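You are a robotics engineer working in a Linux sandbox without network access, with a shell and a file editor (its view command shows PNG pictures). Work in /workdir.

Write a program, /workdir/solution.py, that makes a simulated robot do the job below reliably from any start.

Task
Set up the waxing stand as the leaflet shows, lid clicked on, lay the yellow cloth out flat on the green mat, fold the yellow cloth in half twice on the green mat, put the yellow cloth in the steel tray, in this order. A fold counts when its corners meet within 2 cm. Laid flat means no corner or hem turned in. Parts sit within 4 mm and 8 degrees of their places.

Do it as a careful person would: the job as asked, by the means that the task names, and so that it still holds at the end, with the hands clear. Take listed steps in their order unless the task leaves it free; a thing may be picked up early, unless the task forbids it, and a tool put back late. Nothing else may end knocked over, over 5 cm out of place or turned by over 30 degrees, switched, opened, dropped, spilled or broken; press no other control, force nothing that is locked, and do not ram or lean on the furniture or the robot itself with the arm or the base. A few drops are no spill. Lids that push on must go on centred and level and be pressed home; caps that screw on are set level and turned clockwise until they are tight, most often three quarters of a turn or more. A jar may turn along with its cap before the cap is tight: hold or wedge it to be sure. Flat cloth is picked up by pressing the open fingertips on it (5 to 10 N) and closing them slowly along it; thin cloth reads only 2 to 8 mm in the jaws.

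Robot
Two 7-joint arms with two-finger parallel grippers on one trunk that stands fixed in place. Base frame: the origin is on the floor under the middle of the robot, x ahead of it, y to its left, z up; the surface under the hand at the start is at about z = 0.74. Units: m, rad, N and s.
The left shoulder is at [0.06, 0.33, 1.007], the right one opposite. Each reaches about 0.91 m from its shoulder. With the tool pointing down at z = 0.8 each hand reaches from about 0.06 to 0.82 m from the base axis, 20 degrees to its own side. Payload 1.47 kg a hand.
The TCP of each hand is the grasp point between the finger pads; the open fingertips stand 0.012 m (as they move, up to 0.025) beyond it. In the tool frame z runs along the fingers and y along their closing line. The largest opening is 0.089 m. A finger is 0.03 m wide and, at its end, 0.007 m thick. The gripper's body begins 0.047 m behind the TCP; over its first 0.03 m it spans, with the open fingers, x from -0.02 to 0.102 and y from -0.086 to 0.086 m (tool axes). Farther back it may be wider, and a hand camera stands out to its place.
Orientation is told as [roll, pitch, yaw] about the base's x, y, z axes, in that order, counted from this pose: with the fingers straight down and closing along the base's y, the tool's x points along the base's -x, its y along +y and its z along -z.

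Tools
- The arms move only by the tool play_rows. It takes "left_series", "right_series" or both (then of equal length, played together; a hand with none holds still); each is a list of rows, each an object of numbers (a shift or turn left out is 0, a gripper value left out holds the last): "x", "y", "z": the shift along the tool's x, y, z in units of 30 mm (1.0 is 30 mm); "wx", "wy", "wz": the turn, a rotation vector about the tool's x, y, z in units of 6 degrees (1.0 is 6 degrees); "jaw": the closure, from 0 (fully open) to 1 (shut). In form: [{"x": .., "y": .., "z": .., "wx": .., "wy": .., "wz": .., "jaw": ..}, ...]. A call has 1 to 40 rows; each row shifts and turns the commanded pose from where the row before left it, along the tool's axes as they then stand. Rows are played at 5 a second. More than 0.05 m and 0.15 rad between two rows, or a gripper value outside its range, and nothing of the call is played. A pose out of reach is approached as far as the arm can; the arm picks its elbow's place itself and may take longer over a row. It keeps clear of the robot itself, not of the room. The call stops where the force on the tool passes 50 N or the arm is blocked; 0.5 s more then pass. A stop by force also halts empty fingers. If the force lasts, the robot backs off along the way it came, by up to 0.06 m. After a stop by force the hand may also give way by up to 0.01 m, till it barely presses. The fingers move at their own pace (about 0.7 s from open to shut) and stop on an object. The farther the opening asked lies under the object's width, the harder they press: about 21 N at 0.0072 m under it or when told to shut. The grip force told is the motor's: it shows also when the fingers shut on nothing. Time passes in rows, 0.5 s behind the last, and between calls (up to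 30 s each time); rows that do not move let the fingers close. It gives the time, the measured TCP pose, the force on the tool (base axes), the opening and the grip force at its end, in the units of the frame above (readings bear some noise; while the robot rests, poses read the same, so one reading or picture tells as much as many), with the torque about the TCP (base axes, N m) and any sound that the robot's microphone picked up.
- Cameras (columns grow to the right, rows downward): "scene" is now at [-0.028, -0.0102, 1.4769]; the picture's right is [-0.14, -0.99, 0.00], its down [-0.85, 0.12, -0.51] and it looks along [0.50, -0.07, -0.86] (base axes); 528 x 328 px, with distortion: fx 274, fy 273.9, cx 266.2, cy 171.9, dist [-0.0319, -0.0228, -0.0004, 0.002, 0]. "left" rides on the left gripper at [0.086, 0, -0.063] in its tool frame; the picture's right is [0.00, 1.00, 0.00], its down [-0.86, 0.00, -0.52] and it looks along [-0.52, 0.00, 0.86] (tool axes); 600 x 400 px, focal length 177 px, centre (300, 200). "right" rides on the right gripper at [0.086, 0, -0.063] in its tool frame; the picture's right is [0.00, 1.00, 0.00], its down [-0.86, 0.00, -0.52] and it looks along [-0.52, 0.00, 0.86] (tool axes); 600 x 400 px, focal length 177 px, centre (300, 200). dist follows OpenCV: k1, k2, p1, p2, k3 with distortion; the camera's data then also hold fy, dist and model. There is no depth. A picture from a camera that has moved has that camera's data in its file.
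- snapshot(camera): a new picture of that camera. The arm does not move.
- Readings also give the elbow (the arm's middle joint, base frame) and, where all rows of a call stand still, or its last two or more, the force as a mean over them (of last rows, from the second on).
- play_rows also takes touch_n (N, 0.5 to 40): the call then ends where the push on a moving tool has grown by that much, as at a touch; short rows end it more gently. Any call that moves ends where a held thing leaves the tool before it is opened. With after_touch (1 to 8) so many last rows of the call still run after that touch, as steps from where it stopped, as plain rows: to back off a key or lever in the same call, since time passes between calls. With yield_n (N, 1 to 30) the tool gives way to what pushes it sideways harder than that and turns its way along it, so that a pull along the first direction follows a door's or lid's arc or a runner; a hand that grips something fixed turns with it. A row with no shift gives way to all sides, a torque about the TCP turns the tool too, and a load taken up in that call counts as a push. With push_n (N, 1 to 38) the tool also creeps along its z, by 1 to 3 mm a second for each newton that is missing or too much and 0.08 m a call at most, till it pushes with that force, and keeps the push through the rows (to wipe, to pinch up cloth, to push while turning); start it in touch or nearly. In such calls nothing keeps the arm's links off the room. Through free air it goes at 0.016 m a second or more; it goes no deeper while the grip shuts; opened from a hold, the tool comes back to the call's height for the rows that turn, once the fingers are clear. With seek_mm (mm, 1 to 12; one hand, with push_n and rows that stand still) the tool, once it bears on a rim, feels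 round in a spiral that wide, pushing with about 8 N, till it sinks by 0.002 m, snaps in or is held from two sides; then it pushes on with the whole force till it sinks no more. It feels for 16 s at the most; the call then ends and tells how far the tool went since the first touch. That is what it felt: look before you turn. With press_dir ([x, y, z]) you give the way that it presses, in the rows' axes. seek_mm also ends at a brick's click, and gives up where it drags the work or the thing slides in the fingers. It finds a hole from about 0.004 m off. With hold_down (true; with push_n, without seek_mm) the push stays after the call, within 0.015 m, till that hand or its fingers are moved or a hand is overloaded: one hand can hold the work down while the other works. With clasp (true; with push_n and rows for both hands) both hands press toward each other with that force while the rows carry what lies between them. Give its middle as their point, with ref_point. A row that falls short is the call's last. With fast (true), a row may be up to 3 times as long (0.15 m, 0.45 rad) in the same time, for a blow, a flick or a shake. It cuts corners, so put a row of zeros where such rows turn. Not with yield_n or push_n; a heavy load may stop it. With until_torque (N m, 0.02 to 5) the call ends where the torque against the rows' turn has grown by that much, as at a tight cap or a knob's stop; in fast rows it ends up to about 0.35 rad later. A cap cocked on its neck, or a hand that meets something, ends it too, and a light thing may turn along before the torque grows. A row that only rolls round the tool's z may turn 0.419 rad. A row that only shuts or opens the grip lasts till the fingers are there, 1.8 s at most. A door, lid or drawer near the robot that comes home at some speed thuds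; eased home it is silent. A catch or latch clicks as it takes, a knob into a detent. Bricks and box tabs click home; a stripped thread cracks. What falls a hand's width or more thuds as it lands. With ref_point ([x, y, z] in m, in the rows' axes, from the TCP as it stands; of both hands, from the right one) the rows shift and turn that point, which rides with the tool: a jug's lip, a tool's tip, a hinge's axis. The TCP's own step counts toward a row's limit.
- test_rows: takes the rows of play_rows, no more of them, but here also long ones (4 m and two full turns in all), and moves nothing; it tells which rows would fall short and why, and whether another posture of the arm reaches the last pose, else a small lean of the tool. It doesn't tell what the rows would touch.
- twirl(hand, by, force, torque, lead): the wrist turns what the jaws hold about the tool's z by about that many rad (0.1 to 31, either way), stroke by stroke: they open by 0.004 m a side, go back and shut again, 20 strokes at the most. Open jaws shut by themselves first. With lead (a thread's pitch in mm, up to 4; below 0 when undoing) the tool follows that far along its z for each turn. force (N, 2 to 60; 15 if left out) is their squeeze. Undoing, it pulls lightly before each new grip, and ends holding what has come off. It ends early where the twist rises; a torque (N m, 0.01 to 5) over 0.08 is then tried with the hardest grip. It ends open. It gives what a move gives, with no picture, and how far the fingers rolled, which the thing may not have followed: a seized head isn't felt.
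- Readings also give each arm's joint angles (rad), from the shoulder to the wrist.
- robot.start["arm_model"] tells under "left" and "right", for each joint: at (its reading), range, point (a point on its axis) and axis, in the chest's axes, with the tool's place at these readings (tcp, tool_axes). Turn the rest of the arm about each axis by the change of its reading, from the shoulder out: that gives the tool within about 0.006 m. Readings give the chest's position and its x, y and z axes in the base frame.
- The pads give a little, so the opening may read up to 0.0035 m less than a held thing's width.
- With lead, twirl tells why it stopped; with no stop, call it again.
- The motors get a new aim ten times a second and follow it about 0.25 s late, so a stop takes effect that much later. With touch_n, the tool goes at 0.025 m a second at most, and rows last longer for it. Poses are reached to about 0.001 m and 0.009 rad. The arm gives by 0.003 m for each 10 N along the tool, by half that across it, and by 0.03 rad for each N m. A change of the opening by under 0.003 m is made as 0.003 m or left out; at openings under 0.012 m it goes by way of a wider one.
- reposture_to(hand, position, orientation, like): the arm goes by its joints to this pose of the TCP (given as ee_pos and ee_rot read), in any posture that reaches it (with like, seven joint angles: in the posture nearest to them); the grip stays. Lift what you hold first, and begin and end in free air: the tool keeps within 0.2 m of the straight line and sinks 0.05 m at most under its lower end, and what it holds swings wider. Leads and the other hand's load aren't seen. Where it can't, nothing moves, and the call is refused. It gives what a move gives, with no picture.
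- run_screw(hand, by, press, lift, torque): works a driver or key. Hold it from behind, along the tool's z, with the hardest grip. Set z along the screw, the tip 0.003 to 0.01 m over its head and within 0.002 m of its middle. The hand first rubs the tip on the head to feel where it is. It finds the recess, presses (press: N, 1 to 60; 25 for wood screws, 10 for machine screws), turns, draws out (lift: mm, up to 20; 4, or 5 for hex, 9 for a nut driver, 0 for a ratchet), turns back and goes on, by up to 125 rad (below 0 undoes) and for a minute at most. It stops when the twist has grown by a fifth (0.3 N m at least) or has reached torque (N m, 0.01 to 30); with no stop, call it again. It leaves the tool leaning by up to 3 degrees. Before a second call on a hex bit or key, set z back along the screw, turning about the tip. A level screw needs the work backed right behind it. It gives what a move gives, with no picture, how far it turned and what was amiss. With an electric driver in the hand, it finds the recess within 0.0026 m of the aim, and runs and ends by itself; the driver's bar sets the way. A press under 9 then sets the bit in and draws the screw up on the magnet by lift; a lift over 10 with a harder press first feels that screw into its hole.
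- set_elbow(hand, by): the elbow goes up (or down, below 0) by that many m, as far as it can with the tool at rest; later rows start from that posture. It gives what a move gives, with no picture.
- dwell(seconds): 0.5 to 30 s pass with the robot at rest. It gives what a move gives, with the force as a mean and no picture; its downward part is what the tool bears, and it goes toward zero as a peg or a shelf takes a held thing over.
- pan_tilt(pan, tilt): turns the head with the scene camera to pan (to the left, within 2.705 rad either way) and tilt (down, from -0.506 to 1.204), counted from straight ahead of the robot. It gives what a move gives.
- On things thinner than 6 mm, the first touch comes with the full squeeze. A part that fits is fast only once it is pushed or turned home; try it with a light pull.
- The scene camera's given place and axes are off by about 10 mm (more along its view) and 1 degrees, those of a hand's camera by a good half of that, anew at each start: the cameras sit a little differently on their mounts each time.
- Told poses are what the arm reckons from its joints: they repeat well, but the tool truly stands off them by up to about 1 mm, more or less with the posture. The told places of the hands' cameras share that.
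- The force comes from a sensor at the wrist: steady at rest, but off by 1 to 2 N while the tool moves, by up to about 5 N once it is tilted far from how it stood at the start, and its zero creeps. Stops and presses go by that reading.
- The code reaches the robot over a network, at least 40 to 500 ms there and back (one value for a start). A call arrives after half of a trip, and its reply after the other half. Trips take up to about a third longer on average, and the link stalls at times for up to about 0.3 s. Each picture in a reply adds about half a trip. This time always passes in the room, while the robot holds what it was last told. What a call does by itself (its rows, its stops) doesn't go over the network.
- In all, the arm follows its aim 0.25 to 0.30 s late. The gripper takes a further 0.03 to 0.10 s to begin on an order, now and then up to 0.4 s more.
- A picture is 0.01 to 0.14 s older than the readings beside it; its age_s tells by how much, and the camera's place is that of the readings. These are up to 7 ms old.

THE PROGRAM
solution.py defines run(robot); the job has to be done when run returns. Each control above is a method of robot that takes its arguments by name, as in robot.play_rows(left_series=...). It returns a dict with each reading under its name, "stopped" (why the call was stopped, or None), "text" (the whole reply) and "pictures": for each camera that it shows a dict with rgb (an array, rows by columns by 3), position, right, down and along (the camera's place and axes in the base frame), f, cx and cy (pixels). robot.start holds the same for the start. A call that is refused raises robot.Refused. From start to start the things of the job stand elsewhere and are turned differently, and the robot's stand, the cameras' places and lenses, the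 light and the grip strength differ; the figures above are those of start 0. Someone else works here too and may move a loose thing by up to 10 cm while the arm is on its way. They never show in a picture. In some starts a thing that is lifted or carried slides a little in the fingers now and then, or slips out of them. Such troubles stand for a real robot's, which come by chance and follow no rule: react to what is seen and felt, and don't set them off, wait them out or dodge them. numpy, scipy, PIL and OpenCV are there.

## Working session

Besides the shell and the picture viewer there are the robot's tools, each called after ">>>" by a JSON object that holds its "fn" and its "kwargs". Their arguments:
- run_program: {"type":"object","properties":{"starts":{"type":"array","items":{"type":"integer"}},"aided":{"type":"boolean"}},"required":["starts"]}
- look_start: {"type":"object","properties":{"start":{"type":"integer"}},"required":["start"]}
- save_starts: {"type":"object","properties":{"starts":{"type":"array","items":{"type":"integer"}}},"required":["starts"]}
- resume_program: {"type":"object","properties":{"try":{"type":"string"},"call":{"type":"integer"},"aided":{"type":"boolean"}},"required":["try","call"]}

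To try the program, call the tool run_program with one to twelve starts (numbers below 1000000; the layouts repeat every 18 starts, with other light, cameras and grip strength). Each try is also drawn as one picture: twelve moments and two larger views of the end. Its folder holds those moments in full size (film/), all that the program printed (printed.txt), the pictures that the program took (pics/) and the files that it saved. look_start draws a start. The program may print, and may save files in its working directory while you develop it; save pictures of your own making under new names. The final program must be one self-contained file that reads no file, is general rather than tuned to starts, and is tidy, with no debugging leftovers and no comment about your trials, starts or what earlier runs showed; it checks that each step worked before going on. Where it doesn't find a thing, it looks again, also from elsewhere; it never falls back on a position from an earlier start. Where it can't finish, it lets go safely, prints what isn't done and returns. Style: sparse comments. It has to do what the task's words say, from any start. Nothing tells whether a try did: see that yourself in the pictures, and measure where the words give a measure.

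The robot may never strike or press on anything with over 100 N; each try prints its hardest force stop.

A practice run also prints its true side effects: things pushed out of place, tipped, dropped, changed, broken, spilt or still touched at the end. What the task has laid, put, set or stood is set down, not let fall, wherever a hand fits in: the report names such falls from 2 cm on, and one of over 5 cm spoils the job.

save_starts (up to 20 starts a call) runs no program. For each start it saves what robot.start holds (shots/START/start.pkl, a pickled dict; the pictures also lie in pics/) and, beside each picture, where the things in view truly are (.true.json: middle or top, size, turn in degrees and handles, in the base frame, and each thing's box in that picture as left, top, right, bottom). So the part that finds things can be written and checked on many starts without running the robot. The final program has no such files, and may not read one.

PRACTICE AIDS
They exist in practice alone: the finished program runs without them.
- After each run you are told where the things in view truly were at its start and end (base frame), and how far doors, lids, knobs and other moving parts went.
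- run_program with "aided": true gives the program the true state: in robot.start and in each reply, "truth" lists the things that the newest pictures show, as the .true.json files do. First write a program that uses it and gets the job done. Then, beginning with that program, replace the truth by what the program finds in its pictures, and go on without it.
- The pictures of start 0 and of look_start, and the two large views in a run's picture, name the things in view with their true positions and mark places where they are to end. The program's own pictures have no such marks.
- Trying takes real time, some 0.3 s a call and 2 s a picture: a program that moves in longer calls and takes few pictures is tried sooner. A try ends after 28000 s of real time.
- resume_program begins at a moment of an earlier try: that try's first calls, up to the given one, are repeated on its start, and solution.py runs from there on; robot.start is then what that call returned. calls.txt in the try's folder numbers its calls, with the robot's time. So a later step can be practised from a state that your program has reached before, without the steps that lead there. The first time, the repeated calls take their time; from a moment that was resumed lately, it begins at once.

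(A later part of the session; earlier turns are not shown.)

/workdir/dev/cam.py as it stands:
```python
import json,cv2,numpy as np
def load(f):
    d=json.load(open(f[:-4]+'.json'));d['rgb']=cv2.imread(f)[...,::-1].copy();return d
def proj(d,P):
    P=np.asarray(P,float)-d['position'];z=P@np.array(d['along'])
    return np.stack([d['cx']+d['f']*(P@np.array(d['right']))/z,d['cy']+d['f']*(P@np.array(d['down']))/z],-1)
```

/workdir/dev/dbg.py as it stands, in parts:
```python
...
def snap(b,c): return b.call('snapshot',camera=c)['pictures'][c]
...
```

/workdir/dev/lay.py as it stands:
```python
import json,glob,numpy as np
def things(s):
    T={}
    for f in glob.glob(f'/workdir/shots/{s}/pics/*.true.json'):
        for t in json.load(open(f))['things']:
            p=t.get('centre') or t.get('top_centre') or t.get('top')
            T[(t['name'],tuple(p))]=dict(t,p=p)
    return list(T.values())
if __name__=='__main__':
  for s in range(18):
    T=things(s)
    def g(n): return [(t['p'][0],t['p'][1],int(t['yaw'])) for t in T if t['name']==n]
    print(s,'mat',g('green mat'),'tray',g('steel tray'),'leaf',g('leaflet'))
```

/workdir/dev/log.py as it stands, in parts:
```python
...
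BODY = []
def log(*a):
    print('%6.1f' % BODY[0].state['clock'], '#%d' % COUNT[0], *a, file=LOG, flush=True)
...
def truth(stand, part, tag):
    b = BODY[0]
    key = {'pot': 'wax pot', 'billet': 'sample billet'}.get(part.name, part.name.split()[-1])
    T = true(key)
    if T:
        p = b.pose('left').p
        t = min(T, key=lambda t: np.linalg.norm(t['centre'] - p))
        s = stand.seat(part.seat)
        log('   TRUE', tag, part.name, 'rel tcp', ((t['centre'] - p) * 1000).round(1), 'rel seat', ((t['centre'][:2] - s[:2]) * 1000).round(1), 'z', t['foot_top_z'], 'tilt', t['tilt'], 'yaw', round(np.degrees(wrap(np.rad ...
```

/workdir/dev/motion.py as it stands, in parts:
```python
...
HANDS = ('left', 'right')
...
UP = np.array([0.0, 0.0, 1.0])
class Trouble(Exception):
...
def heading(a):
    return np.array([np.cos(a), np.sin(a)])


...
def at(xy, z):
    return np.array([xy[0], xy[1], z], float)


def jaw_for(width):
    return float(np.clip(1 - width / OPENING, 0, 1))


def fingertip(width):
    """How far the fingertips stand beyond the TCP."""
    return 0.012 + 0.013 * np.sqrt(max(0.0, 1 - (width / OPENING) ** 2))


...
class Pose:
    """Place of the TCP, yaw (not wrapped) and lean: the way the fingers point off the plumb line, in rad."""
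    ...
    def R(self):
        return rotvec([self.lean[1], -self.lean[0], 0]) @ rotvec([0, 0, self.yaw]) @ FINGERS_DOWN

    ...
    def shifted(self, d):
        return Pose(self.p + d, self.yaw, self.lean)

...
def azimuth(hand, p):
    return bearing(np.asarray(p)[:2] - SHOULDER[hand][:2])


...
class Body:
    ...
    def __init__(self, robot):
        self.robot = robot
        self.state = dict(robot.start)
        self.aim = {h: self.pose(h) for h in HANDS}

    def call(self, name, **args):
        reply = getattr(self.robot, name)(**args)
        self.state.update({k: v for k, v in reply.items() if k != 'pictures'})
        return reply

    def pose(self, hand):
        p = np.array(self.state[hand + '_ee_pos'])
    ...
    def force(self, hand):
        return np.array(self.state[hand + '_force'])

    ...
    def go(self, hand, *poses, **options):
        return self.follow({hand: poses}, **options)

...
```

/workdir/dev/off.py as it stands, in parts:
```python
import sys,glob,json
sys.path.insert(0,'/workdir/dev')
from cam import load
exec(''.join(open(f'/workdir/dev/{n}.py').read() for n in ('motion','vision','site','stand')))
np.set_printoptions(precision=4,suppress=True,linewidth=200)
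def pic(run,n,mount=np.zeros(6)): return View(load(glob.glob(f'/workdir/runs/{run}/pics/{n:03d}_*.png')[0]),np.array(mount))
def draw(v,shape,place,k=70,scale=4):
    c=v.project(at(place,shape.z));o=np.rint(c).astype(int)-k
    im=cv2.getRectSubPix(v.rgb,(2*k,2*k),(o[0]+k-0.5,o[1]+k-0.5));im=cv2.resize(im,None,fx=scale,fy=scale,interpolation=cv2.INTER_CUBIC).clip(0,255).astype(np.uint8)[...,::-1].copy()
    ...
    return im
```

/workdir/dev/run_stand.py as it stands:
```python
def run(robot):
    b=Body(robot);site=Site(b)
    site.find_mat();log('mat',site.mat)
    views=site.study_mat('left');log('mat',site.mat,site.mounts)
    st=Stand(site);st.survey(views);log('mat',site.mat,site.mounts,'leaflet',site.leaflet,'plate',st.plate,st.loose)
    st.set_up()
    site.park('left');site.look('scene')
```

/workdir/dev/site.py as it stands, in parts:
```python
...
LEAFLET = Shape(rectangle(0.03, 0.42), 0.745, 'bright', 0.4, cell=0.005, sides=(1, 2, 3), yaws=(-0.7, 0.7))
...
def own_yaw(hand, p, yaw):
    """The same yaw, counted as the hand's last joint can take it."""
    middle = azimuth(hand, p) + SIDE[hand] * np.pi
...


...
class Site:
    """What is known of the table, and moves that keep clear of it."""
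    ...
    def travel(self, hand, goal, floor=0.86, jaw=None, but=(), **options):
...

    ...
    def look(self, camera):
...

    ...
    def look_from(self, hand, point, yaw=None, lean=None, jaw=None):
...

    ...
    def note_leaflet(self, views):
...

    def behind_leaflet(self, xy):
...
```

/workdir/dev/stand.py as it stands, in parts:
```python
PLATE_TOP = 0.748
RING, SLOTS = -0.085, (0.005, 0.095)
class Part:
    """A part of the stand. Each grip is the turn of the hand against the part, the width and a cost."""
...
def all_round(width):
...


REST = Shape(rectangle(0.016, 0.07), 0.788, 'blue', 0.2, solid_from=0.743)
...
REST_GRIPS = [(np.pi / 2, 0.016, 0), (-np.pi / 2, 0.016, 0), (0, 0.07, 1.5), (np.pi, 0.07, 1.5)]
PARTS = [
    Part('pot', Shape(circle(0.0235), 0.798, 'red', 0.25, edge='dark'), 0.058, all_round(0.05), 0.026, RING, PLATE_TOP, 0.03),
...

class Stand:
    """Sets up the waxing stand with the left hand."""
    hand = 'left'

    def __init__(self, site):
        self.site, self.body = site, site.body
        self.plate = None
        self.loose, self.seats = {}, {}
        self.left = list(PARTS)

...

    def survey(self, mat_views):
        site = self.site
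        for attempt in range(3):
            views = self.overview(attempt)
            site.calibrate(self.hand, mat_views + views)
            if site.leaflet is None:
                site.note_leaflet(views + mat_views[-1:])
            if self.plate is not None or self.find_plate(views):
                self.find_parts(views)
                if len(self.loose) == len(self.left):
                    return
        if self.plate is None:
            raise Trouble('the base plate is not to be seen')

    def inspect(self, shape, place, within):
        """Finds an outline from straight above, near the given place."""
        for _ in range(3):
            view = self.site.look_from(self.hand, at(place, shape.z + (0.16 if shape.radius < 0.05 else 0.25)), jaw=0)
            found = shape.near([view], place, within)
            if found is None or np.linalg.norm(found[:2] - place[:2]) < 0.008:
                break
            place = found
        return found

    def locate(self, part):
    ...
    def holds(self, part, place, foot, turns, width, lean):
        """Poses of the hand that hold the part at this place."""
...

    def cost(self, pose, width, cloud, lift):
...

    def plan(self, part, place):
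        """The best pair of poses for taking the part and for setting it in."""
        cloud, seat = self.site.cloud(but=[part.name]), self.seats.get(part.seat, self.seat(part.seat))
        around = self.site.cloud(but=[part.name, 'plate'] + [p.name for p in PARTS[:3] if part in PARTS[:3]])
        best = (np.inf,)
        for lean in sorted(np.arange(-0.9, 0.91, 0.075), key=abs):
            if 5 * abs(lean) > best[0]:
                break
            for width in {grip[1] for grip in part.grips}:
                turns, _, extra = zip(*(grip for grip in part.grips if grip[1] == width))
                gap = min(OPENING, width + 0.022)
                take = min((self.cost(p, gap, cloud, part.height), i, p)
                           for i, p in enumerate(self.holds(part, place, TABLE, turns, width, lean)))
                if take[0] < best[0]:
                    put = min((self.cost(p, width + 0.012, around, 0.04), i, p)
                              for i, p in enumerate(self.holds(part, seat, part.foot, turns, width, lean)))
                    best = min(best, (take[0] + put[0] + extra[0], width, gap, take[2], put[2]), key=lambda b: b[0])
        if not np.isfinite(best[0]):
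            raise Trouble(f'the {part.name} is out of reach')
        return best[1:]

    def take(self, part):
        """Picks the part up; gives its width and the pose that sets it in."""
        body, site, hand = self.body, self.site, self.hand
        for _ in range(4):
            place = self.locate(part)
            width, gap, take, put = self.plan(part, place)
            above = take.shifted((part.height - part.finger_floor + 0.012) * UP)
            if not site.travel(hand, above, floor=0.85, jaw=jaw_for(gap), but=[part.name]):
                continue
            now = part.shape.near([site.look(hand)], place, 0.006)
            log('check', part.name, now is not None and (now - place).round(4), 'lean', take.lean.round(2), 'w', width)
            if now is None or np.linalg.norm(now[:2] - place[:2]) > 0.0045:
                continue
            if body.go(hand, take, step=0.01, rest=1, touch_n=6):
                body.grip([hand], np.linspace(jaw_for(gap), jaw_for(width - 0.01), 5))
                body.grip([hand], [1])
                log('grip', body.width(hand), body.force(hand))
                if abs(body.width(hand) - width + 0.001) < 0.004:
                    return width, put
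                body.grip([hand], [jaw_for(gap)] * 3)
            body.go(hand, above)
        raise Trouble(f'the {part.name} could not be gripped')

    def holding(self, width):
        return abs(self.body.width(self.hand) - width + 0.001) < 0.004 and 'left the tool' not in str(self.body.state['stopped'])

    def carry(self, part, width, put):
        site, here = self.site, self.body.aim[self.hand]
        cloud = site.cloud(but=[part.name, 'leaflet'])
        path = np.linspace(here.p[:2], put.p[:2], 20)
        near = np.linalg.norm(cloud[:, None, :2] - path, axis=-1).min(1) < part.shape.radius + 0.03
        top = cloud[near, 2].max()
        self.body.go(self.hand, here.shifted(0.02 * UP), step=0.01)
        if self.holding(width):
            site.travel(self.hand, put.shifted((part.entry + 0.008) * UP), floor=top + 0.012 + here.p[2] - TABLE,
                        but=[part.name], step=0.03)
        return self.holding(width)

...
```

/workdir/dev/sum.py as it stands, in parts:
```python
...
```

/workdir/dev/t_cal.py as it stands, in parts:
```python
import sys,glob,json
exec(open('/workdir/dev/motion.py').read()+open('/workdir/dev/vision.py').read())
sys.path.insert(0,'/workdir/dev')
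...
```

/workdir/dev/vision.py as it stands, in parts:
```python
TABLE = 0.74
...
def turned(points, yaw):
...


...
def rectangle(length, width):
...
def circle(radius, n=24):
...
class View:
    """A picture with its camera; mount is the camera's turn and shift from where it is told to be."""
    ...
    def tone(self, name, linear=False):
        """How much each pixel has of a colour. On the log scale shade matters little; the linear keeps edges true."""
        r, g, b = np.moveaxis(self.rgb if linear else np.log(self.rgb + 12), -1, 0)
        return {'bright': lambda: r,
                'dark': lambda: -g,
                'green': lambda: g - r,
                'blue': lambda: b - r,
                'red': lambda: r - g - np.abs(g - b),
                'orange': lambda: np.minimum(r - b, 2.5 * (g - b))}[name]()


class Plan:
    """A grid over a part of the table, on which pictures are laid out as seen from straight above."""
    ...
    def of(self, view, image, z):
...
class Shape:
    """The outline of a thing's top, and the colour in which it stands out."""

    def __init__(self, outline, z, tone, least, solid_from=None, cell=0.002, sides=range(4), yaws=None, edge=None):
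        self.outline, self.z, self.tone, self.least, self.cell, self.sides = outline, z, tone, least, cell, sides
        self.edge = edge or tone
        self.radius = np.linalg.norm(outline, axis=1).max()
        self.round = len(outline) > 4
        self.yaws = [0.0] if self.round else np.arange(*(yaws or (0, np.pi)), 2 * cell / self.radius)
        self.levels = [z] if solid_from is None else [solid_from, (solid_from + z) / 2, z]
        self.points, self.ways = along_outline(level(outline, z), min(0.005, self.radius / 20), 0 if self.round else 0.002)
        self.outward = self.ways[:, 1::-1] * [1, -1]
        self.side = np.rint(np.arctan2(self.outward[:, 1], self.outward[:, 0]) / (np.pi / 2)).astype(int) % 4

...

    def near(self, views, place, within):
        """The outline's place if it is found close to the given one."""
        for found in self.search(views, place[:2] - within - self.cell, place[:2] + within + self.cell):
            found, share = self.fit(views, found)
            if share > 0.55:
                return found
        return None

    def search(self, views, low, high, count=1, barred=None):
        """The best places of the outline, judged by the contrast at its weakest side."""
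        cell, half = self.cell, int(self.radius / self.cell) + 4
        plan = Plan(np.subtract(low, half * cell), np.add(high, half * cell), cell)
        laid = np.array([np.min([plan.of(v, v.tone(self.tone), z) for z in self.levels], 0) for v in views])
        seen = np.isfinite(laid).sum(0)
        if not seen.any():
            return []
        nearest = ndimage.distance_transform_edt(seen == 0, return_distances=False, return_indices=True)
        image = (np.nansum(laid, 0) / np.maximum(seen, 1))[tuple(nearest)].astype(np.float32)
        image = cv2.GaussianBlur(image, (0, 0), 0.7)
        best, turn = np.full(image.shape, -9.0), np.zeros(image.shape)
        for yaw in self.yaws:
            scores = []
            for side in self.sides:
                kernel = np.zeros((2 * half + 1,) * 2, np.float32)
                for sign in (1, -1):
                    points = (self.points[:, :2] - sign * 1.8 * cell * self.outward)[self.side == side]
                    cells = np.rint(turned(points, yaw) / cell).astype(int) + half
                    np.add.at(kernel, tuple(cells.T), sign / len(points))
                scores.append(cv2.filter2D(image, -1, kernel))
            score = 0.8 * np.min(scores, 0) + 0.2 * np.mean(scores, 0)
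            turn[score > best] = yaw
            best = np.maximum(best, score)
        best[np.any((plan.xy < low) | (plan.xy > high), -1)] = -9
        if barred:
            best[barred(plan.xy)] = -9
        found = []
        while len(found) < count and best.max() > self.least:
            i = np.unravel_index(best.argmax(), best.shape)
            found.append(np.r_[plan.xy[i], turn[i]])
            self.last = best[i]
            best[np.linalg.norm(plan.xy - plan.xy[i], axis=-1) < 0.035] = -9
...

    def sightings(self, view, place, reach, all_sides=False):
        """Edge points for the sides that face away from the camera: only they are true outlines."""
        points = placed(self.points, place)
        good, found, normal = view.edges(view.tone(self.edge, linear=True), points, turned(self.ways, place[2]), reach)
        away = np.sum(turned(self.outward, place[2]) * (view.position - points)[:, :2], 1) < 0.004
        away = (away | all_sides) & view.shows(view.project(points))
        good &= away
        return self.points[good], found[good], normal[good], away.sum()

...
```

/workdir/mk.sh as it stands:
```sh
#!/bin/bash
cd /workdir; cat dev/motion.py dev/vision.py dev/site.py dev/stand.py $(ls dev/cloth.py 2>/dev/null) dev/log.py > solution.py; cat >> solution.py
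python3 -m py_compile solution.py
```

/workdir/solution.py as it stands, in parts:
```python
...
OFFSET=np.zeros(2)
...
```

View /workdir/v/a.png

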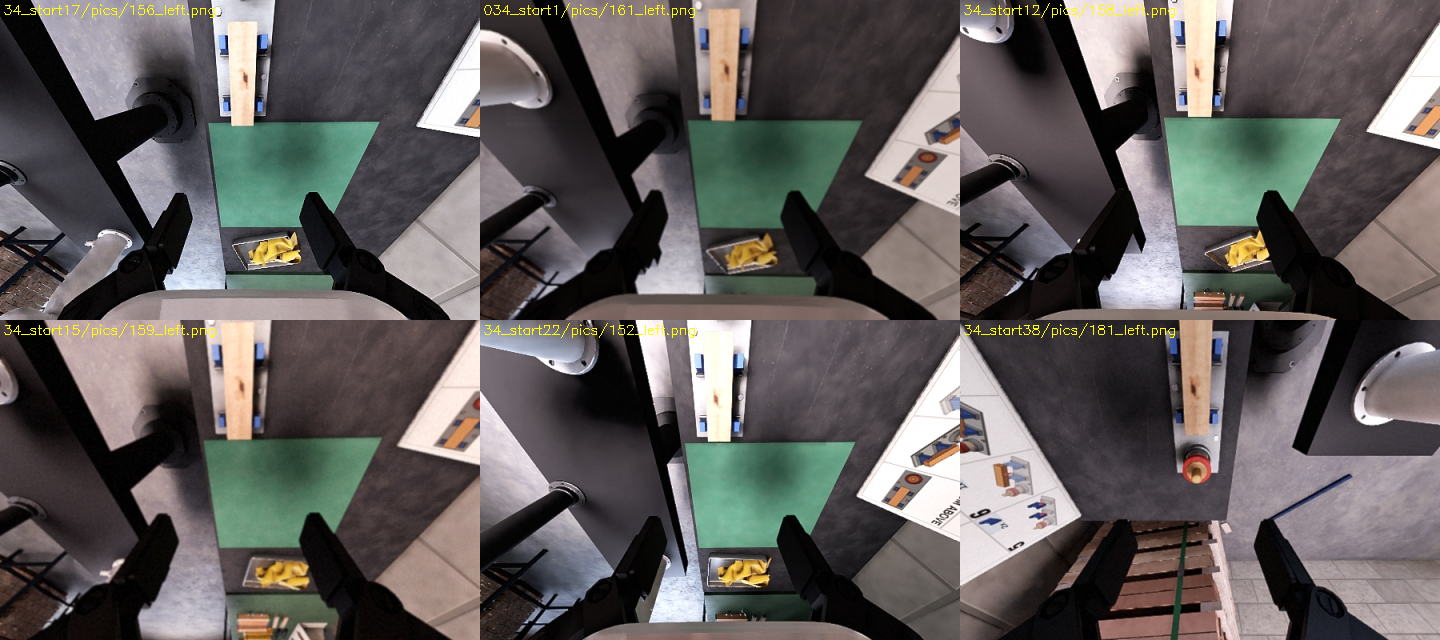

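```bash
cd /workdir; python3 - <<'E'
s=open('/workdir/dev/vision.py').read()
s=s.replace("                'blue': lambda","                'warm': lambda: r - b,\n                'blue': lambda")
open('/workdir/dev/vision.py','w').write(s)
s=open('/workdir/dev/motion.py').read()
s=s.replace("        self.aim = {h: self.pose(h) for h in HANDS}\n","        self.aim = {h: self.pose(h) for h in HANDS}\n        self.snaps = 0\n")
s=s.replace("        return reply\n\n    def pose","        self.snaps += any(line.startswith('heard') and ('snap' in line or 'click' in line)\n                          for line in reply['text'].splitlines())\n        return reply\n\n    def pose")
open('/workdir/dev/motion.py','w').write(s)
s=open('/workdir/dev/stand.py').read()
def sub(a,b,new):
    global s
    i=s.index(a);j=s.index(b,i) if b else len(s);s=s[:i]+new+s[j:]
sub("PARTS = [","class Stand",'''POT = Part('pot', Shape(circle(0.0235), 0.798, 'red', 0.25, edge='dark'), 0.058, all_round(0.05), 0.026,
           RING, PLATE_TOP, 0.03)
LID = Part('lid', Shape(circle(0.028), 0.756, 'red', 0.3, solid_from=0.742), 0.016, all_round(0.056), 0.0025,
           RING, 0.798, 0.02)
DAUBER = Part('dauber', Shape(circle(0.0205), 0.78, 'orange', 0.15), 0.074, all_round(0.018), 0.045, RING, 0.774, 0.05)
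RESTS = [Part(name, REST, 0.054, REST_GRIPS, 0.017, slot, PLATE_TOP, 0.024)
         for name, slot in zip(('first rest', 'second rest'), SLOTS)]
BILLET = Part('billet', Shape(rectangle(0.14, 0.04), 0.764, 'bright', 0.4, cell=0.003), 0.024,
              [(0, 0.04, 0), (np.pi, 0.04, 0)], 0.003, np.mean(SLOTS), 0.788, 0.024)
BILLET.seated = Shape(BILLET.shape.outline, 0.812, 'warm', 0.04, cell=0.003)
PARTS = [POT, LID, DAUBER, *RESTS, BILLET]


''')
sub("        for _ in range(3):\n            view = self.site.look_from","            found = shape.near",'''        long = shape.radius > 0.05
        yaw = place[2] + np.pi / 2 if long else None
        if long and np.cos(yaw - azimuth(self.hand, place)) > 0:
            yaw += np.pi
        for _ in range(3):
            view = self.site.look_from(self.hand, at(place, shape.z + (0.2 if long else 0.16)), yaw, jaw=0)
''')
sub("    def plan(","        cloud, seat",'''    def plan(self, part, place, foot):
        """The best pair of poses for taking the part and for setting it in."""
''')
s=s.replace("self.holds(part, place, TABLE, turns","self.holds(part, place, foot, turns")
s=s.replace("[p.name for p in PARTS[:3] if part in PARTS[:3]]","[p.name for p in PARTS if p.seat == part.seat]")
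sub("    def take(","    def holding",'''    def take(self, part, shape, place, foot):
        """Grips the part if it is still at its place; gives its width and the poses here and at its seat."""
        body, site, hand = self.body, self.site, self.hand
        width, gap, take, put = self.plan(part, place, foot)
        above = take.shifted((part.height - part.finger_floor + 0.012) * UP)
        if not site.travel(hand, above, floor=0.85, jaw=jaw_for(gap), but=[part.name]):
            return None
        now = shape.near([site.look(hand)], place, 0.006)
        log('check', part.name, now is not None and (now - place).round(4), 'lean', take.lean.round(2), 'w', width)
        if now is None or np.linalg.norm(now[:2] - place[:2]) > 0.0045:
            return None
        if self.lower(take, 6, step=0.01) < 0.002:
            body.grip([hand], np.linspace(jaw_for(gap), jaw_for(width - 0.01), 5))
            body.grip([hand], [1])
            if self.holding(width):
                return width, take, put
            body.grip([hand], [jaw_for(gap)] * 3)
        body.go(hand, above)
        return None

    def lower(self, goal, force, step=0.004):
        """Goes down until the hand bears on something, twice to be sure; gives its height over the goal."""
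        height = np.inf
        for _ in range(4):
            arrived = self.body.go(self.hand, goal, step=step, rest=1, touch_n=force)
            before, height = height, self.body.pose(self.hand).p[2] - goal.p[2]
            if arrived or before - height < 0.002:
                break
        return height

''')
sub("    def carry(",None,'''    def carry(self, part, width, foot, put):
        site, here = self.site, self.body.aim[self.hand]
        cloud = site.cloud(but=['leaflet'])
        path = np.linspace(here.p[:2], put.p[:2], 20)
        near = np.linalg.norm(cloud[:, None, :2] - path, axis=-1).min(1) < part.shape.radius + 0.03
        floor = cloud[near, 2].max(initial=TABLE) + 0.018 + here.p[2] - foot
        self.body.go(self.hand, here.shifted(0.02 * UP), step=0.01)
        arrived = self.holding(width) and site.travel(self.hand, put.shifted((part.entry + 0.008) * UP), floor, step=0.03)
        return arrived and self.holding(width)

    def set_in(self, part, put):
        """Lowers the held part into its seat; tells whether it went in."""
        body, hand = self.body, self.hand
        height = self.lower(put.shifted(-0.005 * UP), 4) - 0.005
        log('touch', part.name, round(height, 4))
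        if height > (0.011 if part is BILLET else 0.007):
            body.grip([hand], [1] * 3, push_n=8, seek_mm=6, press_dir=[float(v) for v in -put.R[2]])
            height = body.pose(hand).p[2] - put.p[2]
            log('seek', part.name, (body.pose(hand).p - put.p).round(4), body.force(hand))
        return height < (0.016 if part in (POT, DAUBER) else 0.012)

    def press(self, snaps, most):
        """Presses down a millimetre at a time until the lid is heard to snap."""
        start = self.body.aim[self.hand]
        for depth in np.arange(0.001, 0.013, 0.001):
            if self.body.snaps > snaps or self.body.force(self.hand)[2] > most:
                break
            self.body.go(self.hand, start.shifted(-depth * UP), rest=1)

    def press_lid_home(self, place, snaps):
        pose = min((Pose(at(place, LID.seated.z + fingertip(0.036)), own_yaw(self.hand, place, yaw), lean)
                    for yaw in np.arange(12) * np.pi / 6 for lean in [(0, 0)]),
                   key=lambda p: self.cost(p, 0.036, self.site.cloud(but=['pot', 'lid']), 0.03))
        self.site.travel(self.hand, pose.shifted(0.025 * UP), jaw=jaw_for(0.036), but=['pot', 'lid'])
        self.lower(pose.shifted(-0.003 * UP), 4)
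        self.press(snaps, 30)
        self.body.go(self.hand, pose.shifted(0.03 * UP), step=0.015)

    def let_go(self, part, width):
        body, hand = self.body, self.hand
        if body.force(hand)[2] > 3:
            body.go(hand, body.pose(hand))
        body.grip([hand], [jaw_for(width + 0.012)] * 3)
        body.go(hand, body.aim[hand].shifted((part.height - part.finger_floor + 0.02) * UP), step=0.015)

    def put_back(self, part, width, take):
        body, hand = self.body, self.hand
        body.go(hand, body.aim[hand].shifted(0.02 * UP), step=0.01)
        self.site.travel(hand, take.shifted(0.02 * UP), floor=body.aim[hand].p[2] + 0.02, step=0.03)
        self.lower(take.shifted(-0.004 * UP), 4)
        self.let_go(part, width)

    def fit(self, part):
        body, site, hand = self.body, self.site, self.hand
        seat, snaps, misplaced = self.seat(part.seat), body.snaps, None
        for _ in range(7):
            shape, place, foot = misplaced or (part.shape, self.locate(part), TABLE)
            grip = self.take(part, shape, place, foot)
            if grip is None:
                continue
            width, take, put = grip
            truth(self, part, 'taken')
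            misplaced = None
            site.obstacles.pop(part.name, None)
            carried = self.carry(part, width, foot, put)
            truth(self, part, 'carried' if carried else 'LOST')
            if not (carried and self.set_in(part, put.shifted(at(OFFSET, 0)))):
                if self.holding(width):
                    self.put_back(part, width, take)
                continue
            if part is LID:
                self.press(snaps, 18)
            self.let_go(part, width)
            site.obstacles[part.name] = part.cloud(seat, part.foot)
            place = self.inspect(part.seated, seat, 0.008 if part is not BILLET else 0.02)
            log('seen', part.name, place is not None and (place - seat).round(4))
            truth(self, part, 'set')
            if place is None:
                self.loose.pop(part.name, None)
            elif part is BILLET and np.linalg.norm(place[:2] - seat[:2]) > 0.0025:
                misplaced = part.seated, place, part.foot
            else:
                for _ in range(2):
                    if part is LID and body.snaps == snaps:
                        self.press_lid_home(place, snaps)
                if part is LID and body.snaps == snaps:
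                    raise Trouble('the lid did not click on')
                self.seats[part.seat] = np.r_[place[:2], seat[2]]
                return
        raise Trouble(f'the {part.name} could not be set in')

    def set_up(self):
        while self.left:
            self.fit(self.left[0])
            self.loose.pop(self.left.pop(0).name, None)
''')
s=s.replace("self.seats.get(part.seat, self.seat(part.seat))","self.seats.get(part.seat, self.seat(part.seat)) if part.shape.round else self.seat(part.seat)")
open('/workdir/dev/stand.py','w').write(s)
s=open('/workdir/dev/log.py').read()
s=s.replace("    b = BODY[0]\n    key","    b = BODY[0]\n    if 'truth' not in b.state: return\n    if tag != 'set': b.call('snapshot', camera='left')\n    key")
open('/workdir/dev/log.py','w').write(s)
E
(echo "OFFSET=np.array([0.0025,-0.0028])"; cat dev/run_stand.py) | ./mk.sh
```

```text
(no output)
```

>>> {"fn": "run_program", "kwargs": {"starts": [22,43,50], "aided": true}}

```text
start 22: the program ran to its end; ended at 352 s after 208 calls; force stops 0; side effects: none; picture: runs/035_start22/film.png
truly, at the start (base frame, m): wax pot middle [0.55, 0.23, 0.769], turned -114.0 degrees; felt dauber middle [0.403, 0.469, 0.777], turned 83.0 degrees; billet rest middle [0.614, 0.436, 0.767], turned 129.0 degrees; billet rest middle [0.428, 0.322, 0.767], turned 110.0 degrees; sample billet middle [0.57, 0.336, 0.752], turned -4.0 degrees; pot lid middle [0.431, 0.243, 0.748], turned -30.0 degrees; yellow cloth middle [0.407, -0.399, 0.763], its own corners [[0.386, -0.362, 0.745], [0.343, -0.481, 0.774], [0.407, -0.423, 0.774], [0.521, -0.317, 0.741]], 28% lying open; green mat top [0.435, -0.055, 0.743], turned -90.0 degrees; wax tray top [0.377, -0.396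, 0.744], turned -95.0 degrees; steel tray middle [0.377, -0.396, 0.752], turned -95.0 degrees; leaflet middle [0.807, 0.193, 0.873], turned -91.0 degrees
truly, at the end (base frame, m): wax pot middle [0.321, 0.364, 0.777], turned -113.0 degrees; felt dauber middle [0.324, 0.36, 0.811], turned 85.0 degrees; billet rest middle [0.321, 0.184, 0.775], turned 90.0 degrees; billet rest middle [0.32, 0.274, 0.775], turned 90.0 degrees; sample billet middle [0.32, 0.23, 0.8], turned 90.0 degrees; pot lid middle [0.321, 0.364, 0.806], turned -16.0 degrees; yellow cloth middle [0.407, -0.399, 0.763], its own corners [[0.386, -0.362, 0.745], [0.343, -0.481, 0.774], [0.407, -0.423, 0.774], [0.521, -0.317, 0.741]], 28% lying open; green mat top [0.435, -0.055, 0.743], turned -90.0 degrees; wax tray top [0.377, -0.396, 0.744], turned -95.0 degrees; steel tray middle [0.377, -0.396, 0.752], turned -95.0 degrees

start 43: the program crashed; ended at 110 s after 63 calls; force stops 0; side effects: none; picture: runs/035_start43/film.png
truly, at the start (base frame, m): wax pot middle [0.547, 0.395, 0.769], turned -122.0 degrees; felt dauber middle [0.718, 0.409, 0.777], turned -68.0 degrees; billet rest middle [0.712, 0.299, 0.767], turned 15.0 degrees; billet rest middle [0.624, 0.395, 0.767], turned -35.0 degrees; sample billet middle [0.67, 0.582, 0.752], turned 122.0 degrees; pot lid middle [0.614, 0.305, 0.748], turned -35.0 degrees; yellow cloth middle [0.595, -0.335, 0.763], its own corners [[0.573, -0.298, 0.745], [0.533, -0.418, 0.774], [0.596, -0.359, 0.774], [0.707, -0.251, 0.741]], 28% lying open; green mat top [0.535, 0.045, 0.743], turned -90.0 degrees; wax tray top [0.565, -0.333, 0.744], turned -93.0 degrees; steel tray middle [0.565, -0.333, 0.752], turned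 -93.0 degrees
truly, at the end (base frame, m): wax pot middle [0.547, 0.395, 0.769], turned -122.0 degrees; felt dauber middle [0.718, 0.409, 0.777], turned -68.0 degrees; billet rest middle [0.712, 0.299, 0.767], turned 15.0 degrees; billet rest middle [0.624, 0.395, 0.767], turned -35.0 degrees; sample billet middle [0.67, 0.582, 0.752], turned 122.0 degrees; pot lid middle [0.614, 0.305, 0.748], turned -35.0 degrees; yellow cloth middle [0.595, -0.335, 0.763], its own corners [[0.573, -0.298, 0.745], [0.533, -0.418, 0.774], [0.596, -0.359, 0.774], [0.707, -0.251, 0.741]], 28% lying open; green mat top [0.535, 0.045, 0.743], turned -90.0 degrees; wax tray top [0.565, -0.333, 0.744], turned -93.0 degrees; leaflet middle [0.88, 0.345, 0.873], turned -94.0 degrees; steel tray middle [0.565, -0.333, 0.752], turned -93.0 degrees
Traceback (most recent call last):
  File "solution.py", line 967, in run
    st.set_up()
    ~~~~~~~~~^^
  File "solution.py", line 927, in set_up
    self.fit(self.left[0])
    ~~~~~~~~^^^^^^^^^^^^^^
  File "solution.py", line 923, in fit
    raise Trouble(f'the {part.name} could not be set in')
<run_path>.Trouble: the pot could not be set in

start 50: the program crashed; ended at 437 s after 232 calls; force stops 0; side effects: none; picture: runs/035_start50/film.png
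truly, at the start (base frame, m): wax pot middle [0.729, 0.183, 0.769], turned 20.0 degrees; felt dauber middle [0.617, 0.3, 0.777], turned -10.0 degrees; billet rest middle [0.622, 0.207, 0.767], turned -168.0 degrees; billet rest middle [0.687, 0.313, 0.767], turned -13.0 degrees; sample billet middle [0.673, 0.467, 0.752], turned 160.0 degrees; pot lid middle [0.762, 0.294, 0.748], turned 145.0 degrees; yellow cloth middle [0.592, -0.4, 0.763], its own corners [[0.557, -0.374, 0.745], [0.566, -0.501, 0.774], [0.601, -0.422, 0.775], [0.664, -0.28, 0.741]], 28% lying open; green mat top [0.585, -0.055, 0.743], turned -90.0 degrees; steel tray middle [0.563, -0.409, 0.752], turned -71.0 degrees
truly, at the end (base frame, m): wax pot middle [0.471, 0.364, 0.777], turned 14.0 degrees; felt dauber middle [0.475, 0.361, 0.811], turned -9.0 degrees; billet rest middle [0.471, 0.184, 0.775], turned -90.0 degrees; billet rest middle [0.471, 0.275, 0.775], turned -90.0 degrees; sample billet middle [0.472, 0.227, 0.8], turned 90.0 degrees; pot lid middle [0.471, 0.364, 0.806], turned 136.0 degrees; yellow cloth middle [0.592, -0.4, 0.763], its own corners [[0.557, -0.374, 0.745], [0.566, -0.501, 0.774], [0.601, -0.422, 0.775], [0.664, -0.28, 0.741]], 28% lying open; green mat top [0.585, -0.055, 0.743], turned -90.0 degrees; wax tray top [0.563, -0.409, 0.744], turned -71.0 degrees; steel tray middle [0.563, -0.409, 0.752], turned -71.0 degrees
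Traceback (most recent call last):
  File "solution.py", line 967, in run
    st.set_up()
    ~~~~~~~~~^^
  File "solution.py", line 927, in set_up
    self.fit(self.left[0])
    ~~~~~~~~^^^^^^^^^^^^^^
  File "solution.py", line 923, in fit
    raise Trouble(f'the {part.name} could not be set in')
<run_path>.Trouble: the billet could not be set in
```

```bash
cd /workdir; python3 dev/sum.py 035 | grep -v "went since" | cut -c1-140 | head -70
```

```text
== /035_start22
  77.4 #40 seek pot [-0.0027  0.0011  0.0001] [ 0.1  0.5 -0.2]
 114.5 #70    TRUE set lid rel tcp [  77.3  -46.3 -100.5] rel seat [ 3.  -2.6] z [0.795, 0.825] tilt 10 yaw 76
 153.2 #96    TRUE set dauber rel tcp [ 79.8 -48.5 -99.2] rel seat [ 5.  -5.6] z [0.774, 0.848] tilt 0 yaw -5
 175.2 #110 seek first rest [-0.0033  0.0013 -0.001 ] [ 0.1  0.5 -0.2]
 205.0 #128 seek second rest [-0.0029  0.0013 -0.0004] [-0.2  0.4 -0.3]
 218.5 #136 check billet False lean [ 0. -0.] w 0.04
 279.9 #165    TRUE set billet rel tcp [  88.9   -1.2 -149.1] rel seat [ 2.9 -1.6] z [0.788, 0.812] tilt 0 yaw 0
 313.2 #185    TRUE set billet rel tcp [  88.4   -2.2 -148.8] rel seat [ 1.9 -2.6] z [0.788, 0.812] tilt 0 yaw 0
== /035_start43
  80.8 #39 check pot False lean [-0. -0.] w 0.05
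  85.9 #43 check pot False lean [-0. -0.] w 0.05
  90.7 #47 check pot False lean [-0. -0.] w 0.05
  95.8 #51 check pot False lean [-0. -0.] w 0.05
 100.6 #55 check pot False lean [-0. -0.] w 0.05
 105.4 #59 check pot False lean [-0. -0.] w 0.05
 110.3 #63 check pot False lean [-0. -0.] w 0.05
== /035_start50
  91.8 #41 seek pot [-0.001   0.003   0.0006] [-0.4  0.   1. ]
 122.5 #59 seek lid [-0.0008  0.0041  0.0015] [-0.5  0.1  1.4]
 163.1 #87    TRUE set dauber rel tcp [ 90.3  -3.5 -98.8] rel seat [ 4.2 -3.7] z [0.774, 0.848] tilt 0 yaw 81
 190.2 #101 seek first rest [-0.0022  0.004  -0.0002] [-0.5  0.   0.1]
 224.0 #119 seek second rest [-0.0019  0.0028  0.0004] [-0.6  0.2  0.4]
 262.5 #140    TRUE set billet rel tcp [  86.3   -2.  -148.8] rel seat [ 0.  -2.7] z [0.788, 0.812] tilt 0 yaw 0
 292.0 #155    TRUE set billet rel tcp [  86.4   -4.9 -148.9] rel seat [ 1.  -4.7] z [0.788, 0.812] tilt 0 yaw 0
 321.4 #170    TRUE set billet rel tcp [  86.4   -5.1 -148.8] rel seat [ 1.  -4.7] z [0.788, 0.812] tilt 0 yaw 0
 351.8 #186    TRUE set billet rel tcp [  86.6   -2.5 -148.8] rel seat [ 1.  -2.7] z [0.788, 0.812] tilt 0 yaw 0
 381.1 #201    TRUE set billet rel tcp [  86.5   -4.4 -149.4] rel seat [ 1.  -4.7] z [0.788, 0.812] tilt 0 yaw 0
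 410.3 #216    TRUE set billet rel tcp [  86.8   -4.5 -149. ] rel seat [ 1.  -3.7] z [0.788, 0.812] tilt 0 yaw 0
 436.9 #232    TRUE set billet rel tcp [  86.6   -3.4 -148.9] rel seat [ 1.  -2.7] z [0.788, 0.812] tilt 0 yaw 0
```

```bash
cd /workdir; grep "mat \[" runs/035_start43/log.txt | tail -1 | cut -c1-130; python3 - <<'E'
exec(open('/workdir/dev/off.py').read())
import re
def mount(run):
    l=[l for l in open(f'/workdir/runs/{run}/log.txt') if 'leaflet' in l][0]
    return np.array(re.search(r"array\(\[(.*?)\]",l).group(1).split(','),float)
ims=[]
for f in sorted(glob.glob('/workdir/runs/035_start43/pics/*left.png'))[-2:]:
    v=View(load(f),mount('035_start43'));p=np.array([0.547,0.395,0]);sh=POT.shape
    r=sh.search([v],p[:2]-0.008,p[:2]+0.008);q,s=sh.fit([v],r[0] if r else p)
    print(f[-12:],v.position,r,'%.2f'%getattr(sh,'last',0),(q-p),'%.2f'%s);ims.append(draw(v,sh,p,70))
cv2.imwrite('/workdir/v/a.png',np.hstack(ims))
E
```

```text
  53.3 #26 mat [ 0.5338  0.0437 -0.0012] {'left': array([ 0.0051,  0.006 ,  0.0021,  0.0049, -0.0007, -0.0033])} leaflet [ 0.7938 
076_left.png [0.541  0.3981 0.9635] [array([0.545, 0.397, 0.   ])] 0.32 [-0.0013  0.0006 -0.005 ] 1.00
078_left.png [0.4664 0.3547 0.901 ] [] 0.32 [-0.0013  0.0006 -0.0092] 0.96
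```

View /workdir/v/a.png

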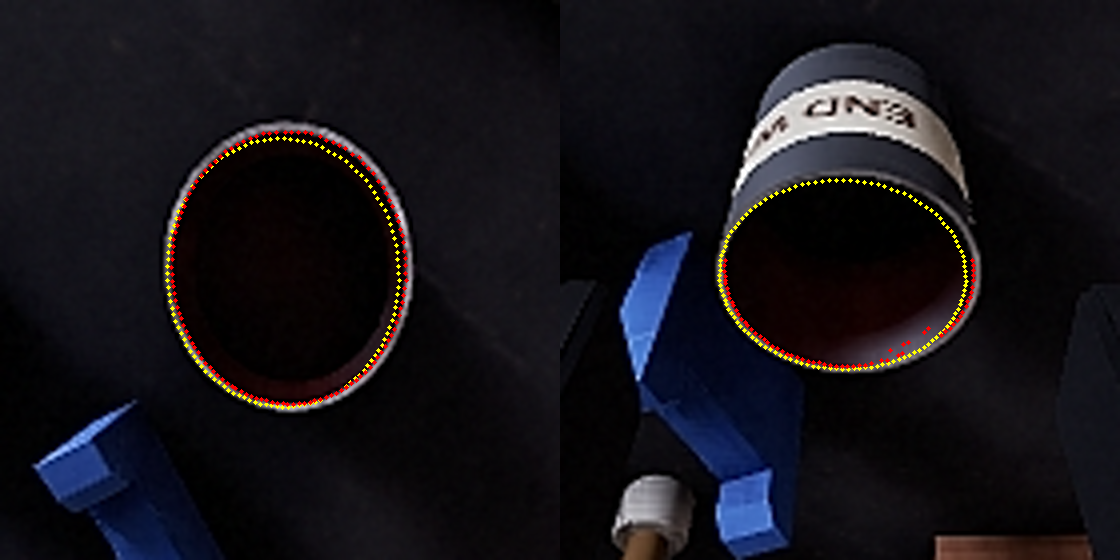

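```bash
cd /workdir; python3 - <<'E'
s=open('/workdir/dev/vision.py').read()
def sub(a,b,new):
    global s
    i=s.index(a);j=s.index(b,i) if b else len(s);s=s[:i]+new+s[j:]
s=s.replace("yaws=None, edge=None):","yaws=None, rim=False):").replace("        self.edge = edge or tone\n","        self.edge = 'dark' if rim else tone\n        self.cues = [(tone, (1, 0, -1))] + [('dark', (0.5, -1, 0.5))] * rim\n")
sub("    def near(","    def sightings",'''    def near(self, views, place, within):
        """The outline's place if it is found close to the given one."""
        starts = self.search(views, place[:2] - within - self.cell, place[:2] + within + self.cell)
        for start, least in [(start, 0.55) for start in starts] + [(place, 0.8)]:
            found, share = self.fit(views, start)
            if share > least:
                return found
        return None

    def laid_out(self, views, plan, tone):
        laid = np.array([np.min([plan.of(v, v.tone(tone), z) for z in self.levels], 0) for v in views])
        seen = np.isfinite(laid).sum(0)
        nearest = ndimage.distance_transform_edt(seen == 0, return_distances=False, return_indices=True)
        image = np.nansum(laid, 0) / np.maximum(seen, 1)
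        return cv2.GaussianBlur((image[tuple(nearest)] if seen.any() else image).astype(np.float32), (0, 0), 0.7)

    def search(self, views, low, high, count=1, barred=None):
        """The best places of the outline, judged mainly by the contrast at its weakest side."""
        cell, half = self.cell, int(self.radius / self.cell) + 4
        plan = Plan(np.subtract(low, half * cell), np.add(high, half * cell), cell)
        cues = [(self.laid_out(views, plan, tone), weights) for tone, weights in self.cues]
        best, turn = np.full(plan.xy.shape[:2], -9.0), np.zeros(plan.xy.shape[:2])
        for yaw in self.yaws:
            scores = np.zeros((len(self.sides),) + best.shape)
            for score, side in zip(scores, self.sides):
                for image, weights in cues:
                    kernel = np.zeros((2 * half + 1,) * 2, np.float32)
                    for offset, weight in zip((-1.8, 0, 1.8), weights):
                        points = (self.points[:, :2] + offset * cell * self.outward)[self.side == side]
                        cells = np.rint(turned(points, yaw) / cell).astype(int) + half
                        np.add.at(kernel, tuple(cells.T), weight / len(points))
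                    score += cv2.filter2D(image, -1, kernel)
            score = 0.8 * scores.min(0) + 0.2 * scores.mean(0)
            turn[score > best] = yaw
            best = np.maximum(best, score)
        best[np.any((plan.xy < low) | (plan.xy > high), -1)] = -9
        if barred:
            best[barred(plan.xy)] = -9
        found = []
        while len(found) < count and best.max() > self.least:
            i = np.unravel_index(best.argmax(), best.shape)
            found.append(np.r_[plan.xy[i], turn[i]])
            self.last = best[i]
            best[np.linalg.norm(plan.xy - plan.xy[i], axis=-1) < 0.035] = -9
        return found

''')
open('/workdir/dev/vision.py','w').write(s)
s=open('/workdir/dev/stand.py').read()
s=s.replace("Shape(circle(0.0235), 0.798, 'red', 0.25, edge='dark')","Shape(circle(0.0237), 0.798, 'red', 0.25, rim=True)")
s=s.replace("elif part is BILLET and np.linalg.norm(place[:2] - seat[:2]) > 0.0025:","elif part in (DAUBER, BILLET) and np.linalg.norm(place[:2] - self.target(part)[:2]) > 0.0024:")
s=s.replace("self.seats.get(part.seat, self.seat(part.seat)) if part.shape.round else self.seat(part.seat)","self.target(part)")
s=s.replace("                self.seats[part.seat] = np.r_[place[:2], seat[2]]\n","                if part in (POT, LID):\n                    self.pot_offset = np.r_[place[:2] - seat[:2], 0]\n")
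s=s.replace("        self.loose, self.seats = {}, {}\n","        self.loose = {}\n        self.pot_offset = np.zeros(3)\n")
s=s.replace("    def survey(",'''    def target(self, part):
        return self.seat(part.seat) + {LID: 1, DAUBER: 0.5}.get(part, 0) * self.pot_offset

    def survey(''').replace("put.shifted(at(OFFSET, 0))","put")
open('/workdir/dev/stand.py','w').write(s)
E
cat >> dev/off.py <<'E'
import re
def mount(run):
    l=[l for l in open(f'/workdir/runs/{run}/log.txt') if 'leaflet' in l][0]
    return np.array(re.search(r"array\(\[(.*?)\]",l).group(1).split(','),float)
E
cat > dev/t_over.py <<'E'
exec(open('/workdir/dev/off.py').read())
from lay import things
names={'pot':'wax pot','lid':'pot lid','dauber':'felt dauber','first rest':'billet rest','billet':'sample billet'}
for d in sys.argv[1:]:
    run=d.rstrip('/').split('/')[-1];s=int(run.split('start')[1]);T=things(s%18);m=np.array([t['p'] for t in T if t['name']=='green mat'][0])
    V=[View(load(f),mount(run)) for f in sorted(glob.glob(d+'/pics/*left.png'))[6:9]]
    for v in V: cv2.fillPoly(v.clear,[np.array([[275,205],[325,205],[350,280],[480,320],[600,400],[0,400],[120,320],[250,280]])],0)
    site=Site(None);site.mat=np.r_[m[:2],0];site.note_leaflet(V)
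    L=[t for t in T if t['name']=='leaflet'];out=['leaf %.2f'%LEAFLET.last]
    if L: a=np.radians(L[0]['yaw']+90);out.append(str(((site.leaflet[:2]-L[0]['p'][:2]+0.0815*heading(a))*1000).round()))
    plate=np.r_[m[:2]+[-0.115,0.335],np.pi/2]
    bar=lambda xy: site.behind_leaflet(xy)|np.all(np.abs(turned(xy-plate[:2],-plate[2]))<(0.125,0.05),-1)
    for p in PARTS:
        if p.name not in names: continue
        sh=copy.copy(p.shape);sh.least=0;sc=[]
        for c in (1,2,3)[:3 if 'rest' in p.name else 2]:
            F=sh.search(V,m[:2]+[-0.2,-0.15],m[:2]+[0.36,0.7],c,bar)
            e=min(np.linalg.norm(F[-1][:2]-t['p'][:2]) for t in T if t['name']==names[p.name])
            sc.append('%.2f%s'%(sh.last,'*' if e<0.012 else ''))
        out.append(p.name[-4:]+' '+' '.join(sc))
    print(run,' | '.join(out),flush=True)
E
python3 dev/t_over.py runs/034_start* runs/035_start{43,50}
```

```text
034_start1 leaf 0.74 | pot 1.15* 0.26 | lid 0.44* 0.19 | uber 0.48* 0.18 | rest 0.51* 0.44* 0.18 | llet 1.18* 0.28
034_start12 leaf 0.53 | pot 1.29* 0.26 | lid 0.45* 0.21 | uber 0.38* 0.22 | rest 0.40* 0.37* 0.20 | llet 1.21* 0.25
034_start15 leaf 0.52 | pot 1.07* 0.19 | lid 0.48* 0.15 | uber 0.46* 0.16 | rest 0.46* 0.33* 0.12 | llet 0.97* 0.31
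034_start17 leaf 0.86 | pot 1.22* 0.37 | lid 0.64* 0.25 | uber 0.48* 0.20 | rest 0.45* 0.43* 0.19 | llet 1.09* 0.37
034_start22 leaf 0.75 | [-1.  1.] | pot 1.27* 0.29 | lid 0.61* 0.16 | uber 0.38* 0.24 | rest 0.52* 0.31* 0.20 | llet 1.26* 0.29
034_start38 leaf 0.71 | pot 1.40* 0.34 | lid 0.63* 0.16 | uber 0.58* 0.18 | rest 0.46* 0.33* 0.23 | llet 0.98* 0.34
035_start43 leaf 1.03 | pot 0.65* 0.47 | lid 0.91* 0.09 | uber 0.70* 0.19 | rest 0.44* 0.42* 0.18 | llet 1.68* 0.43
035_start50 leaf 0.77 | pot 1.39* 0.34 | lid 0.95* 0.21 | uber 0.73* 0.17 | rest 0.53* 0.35* 0.24 | llet 1.36* 0.27
```

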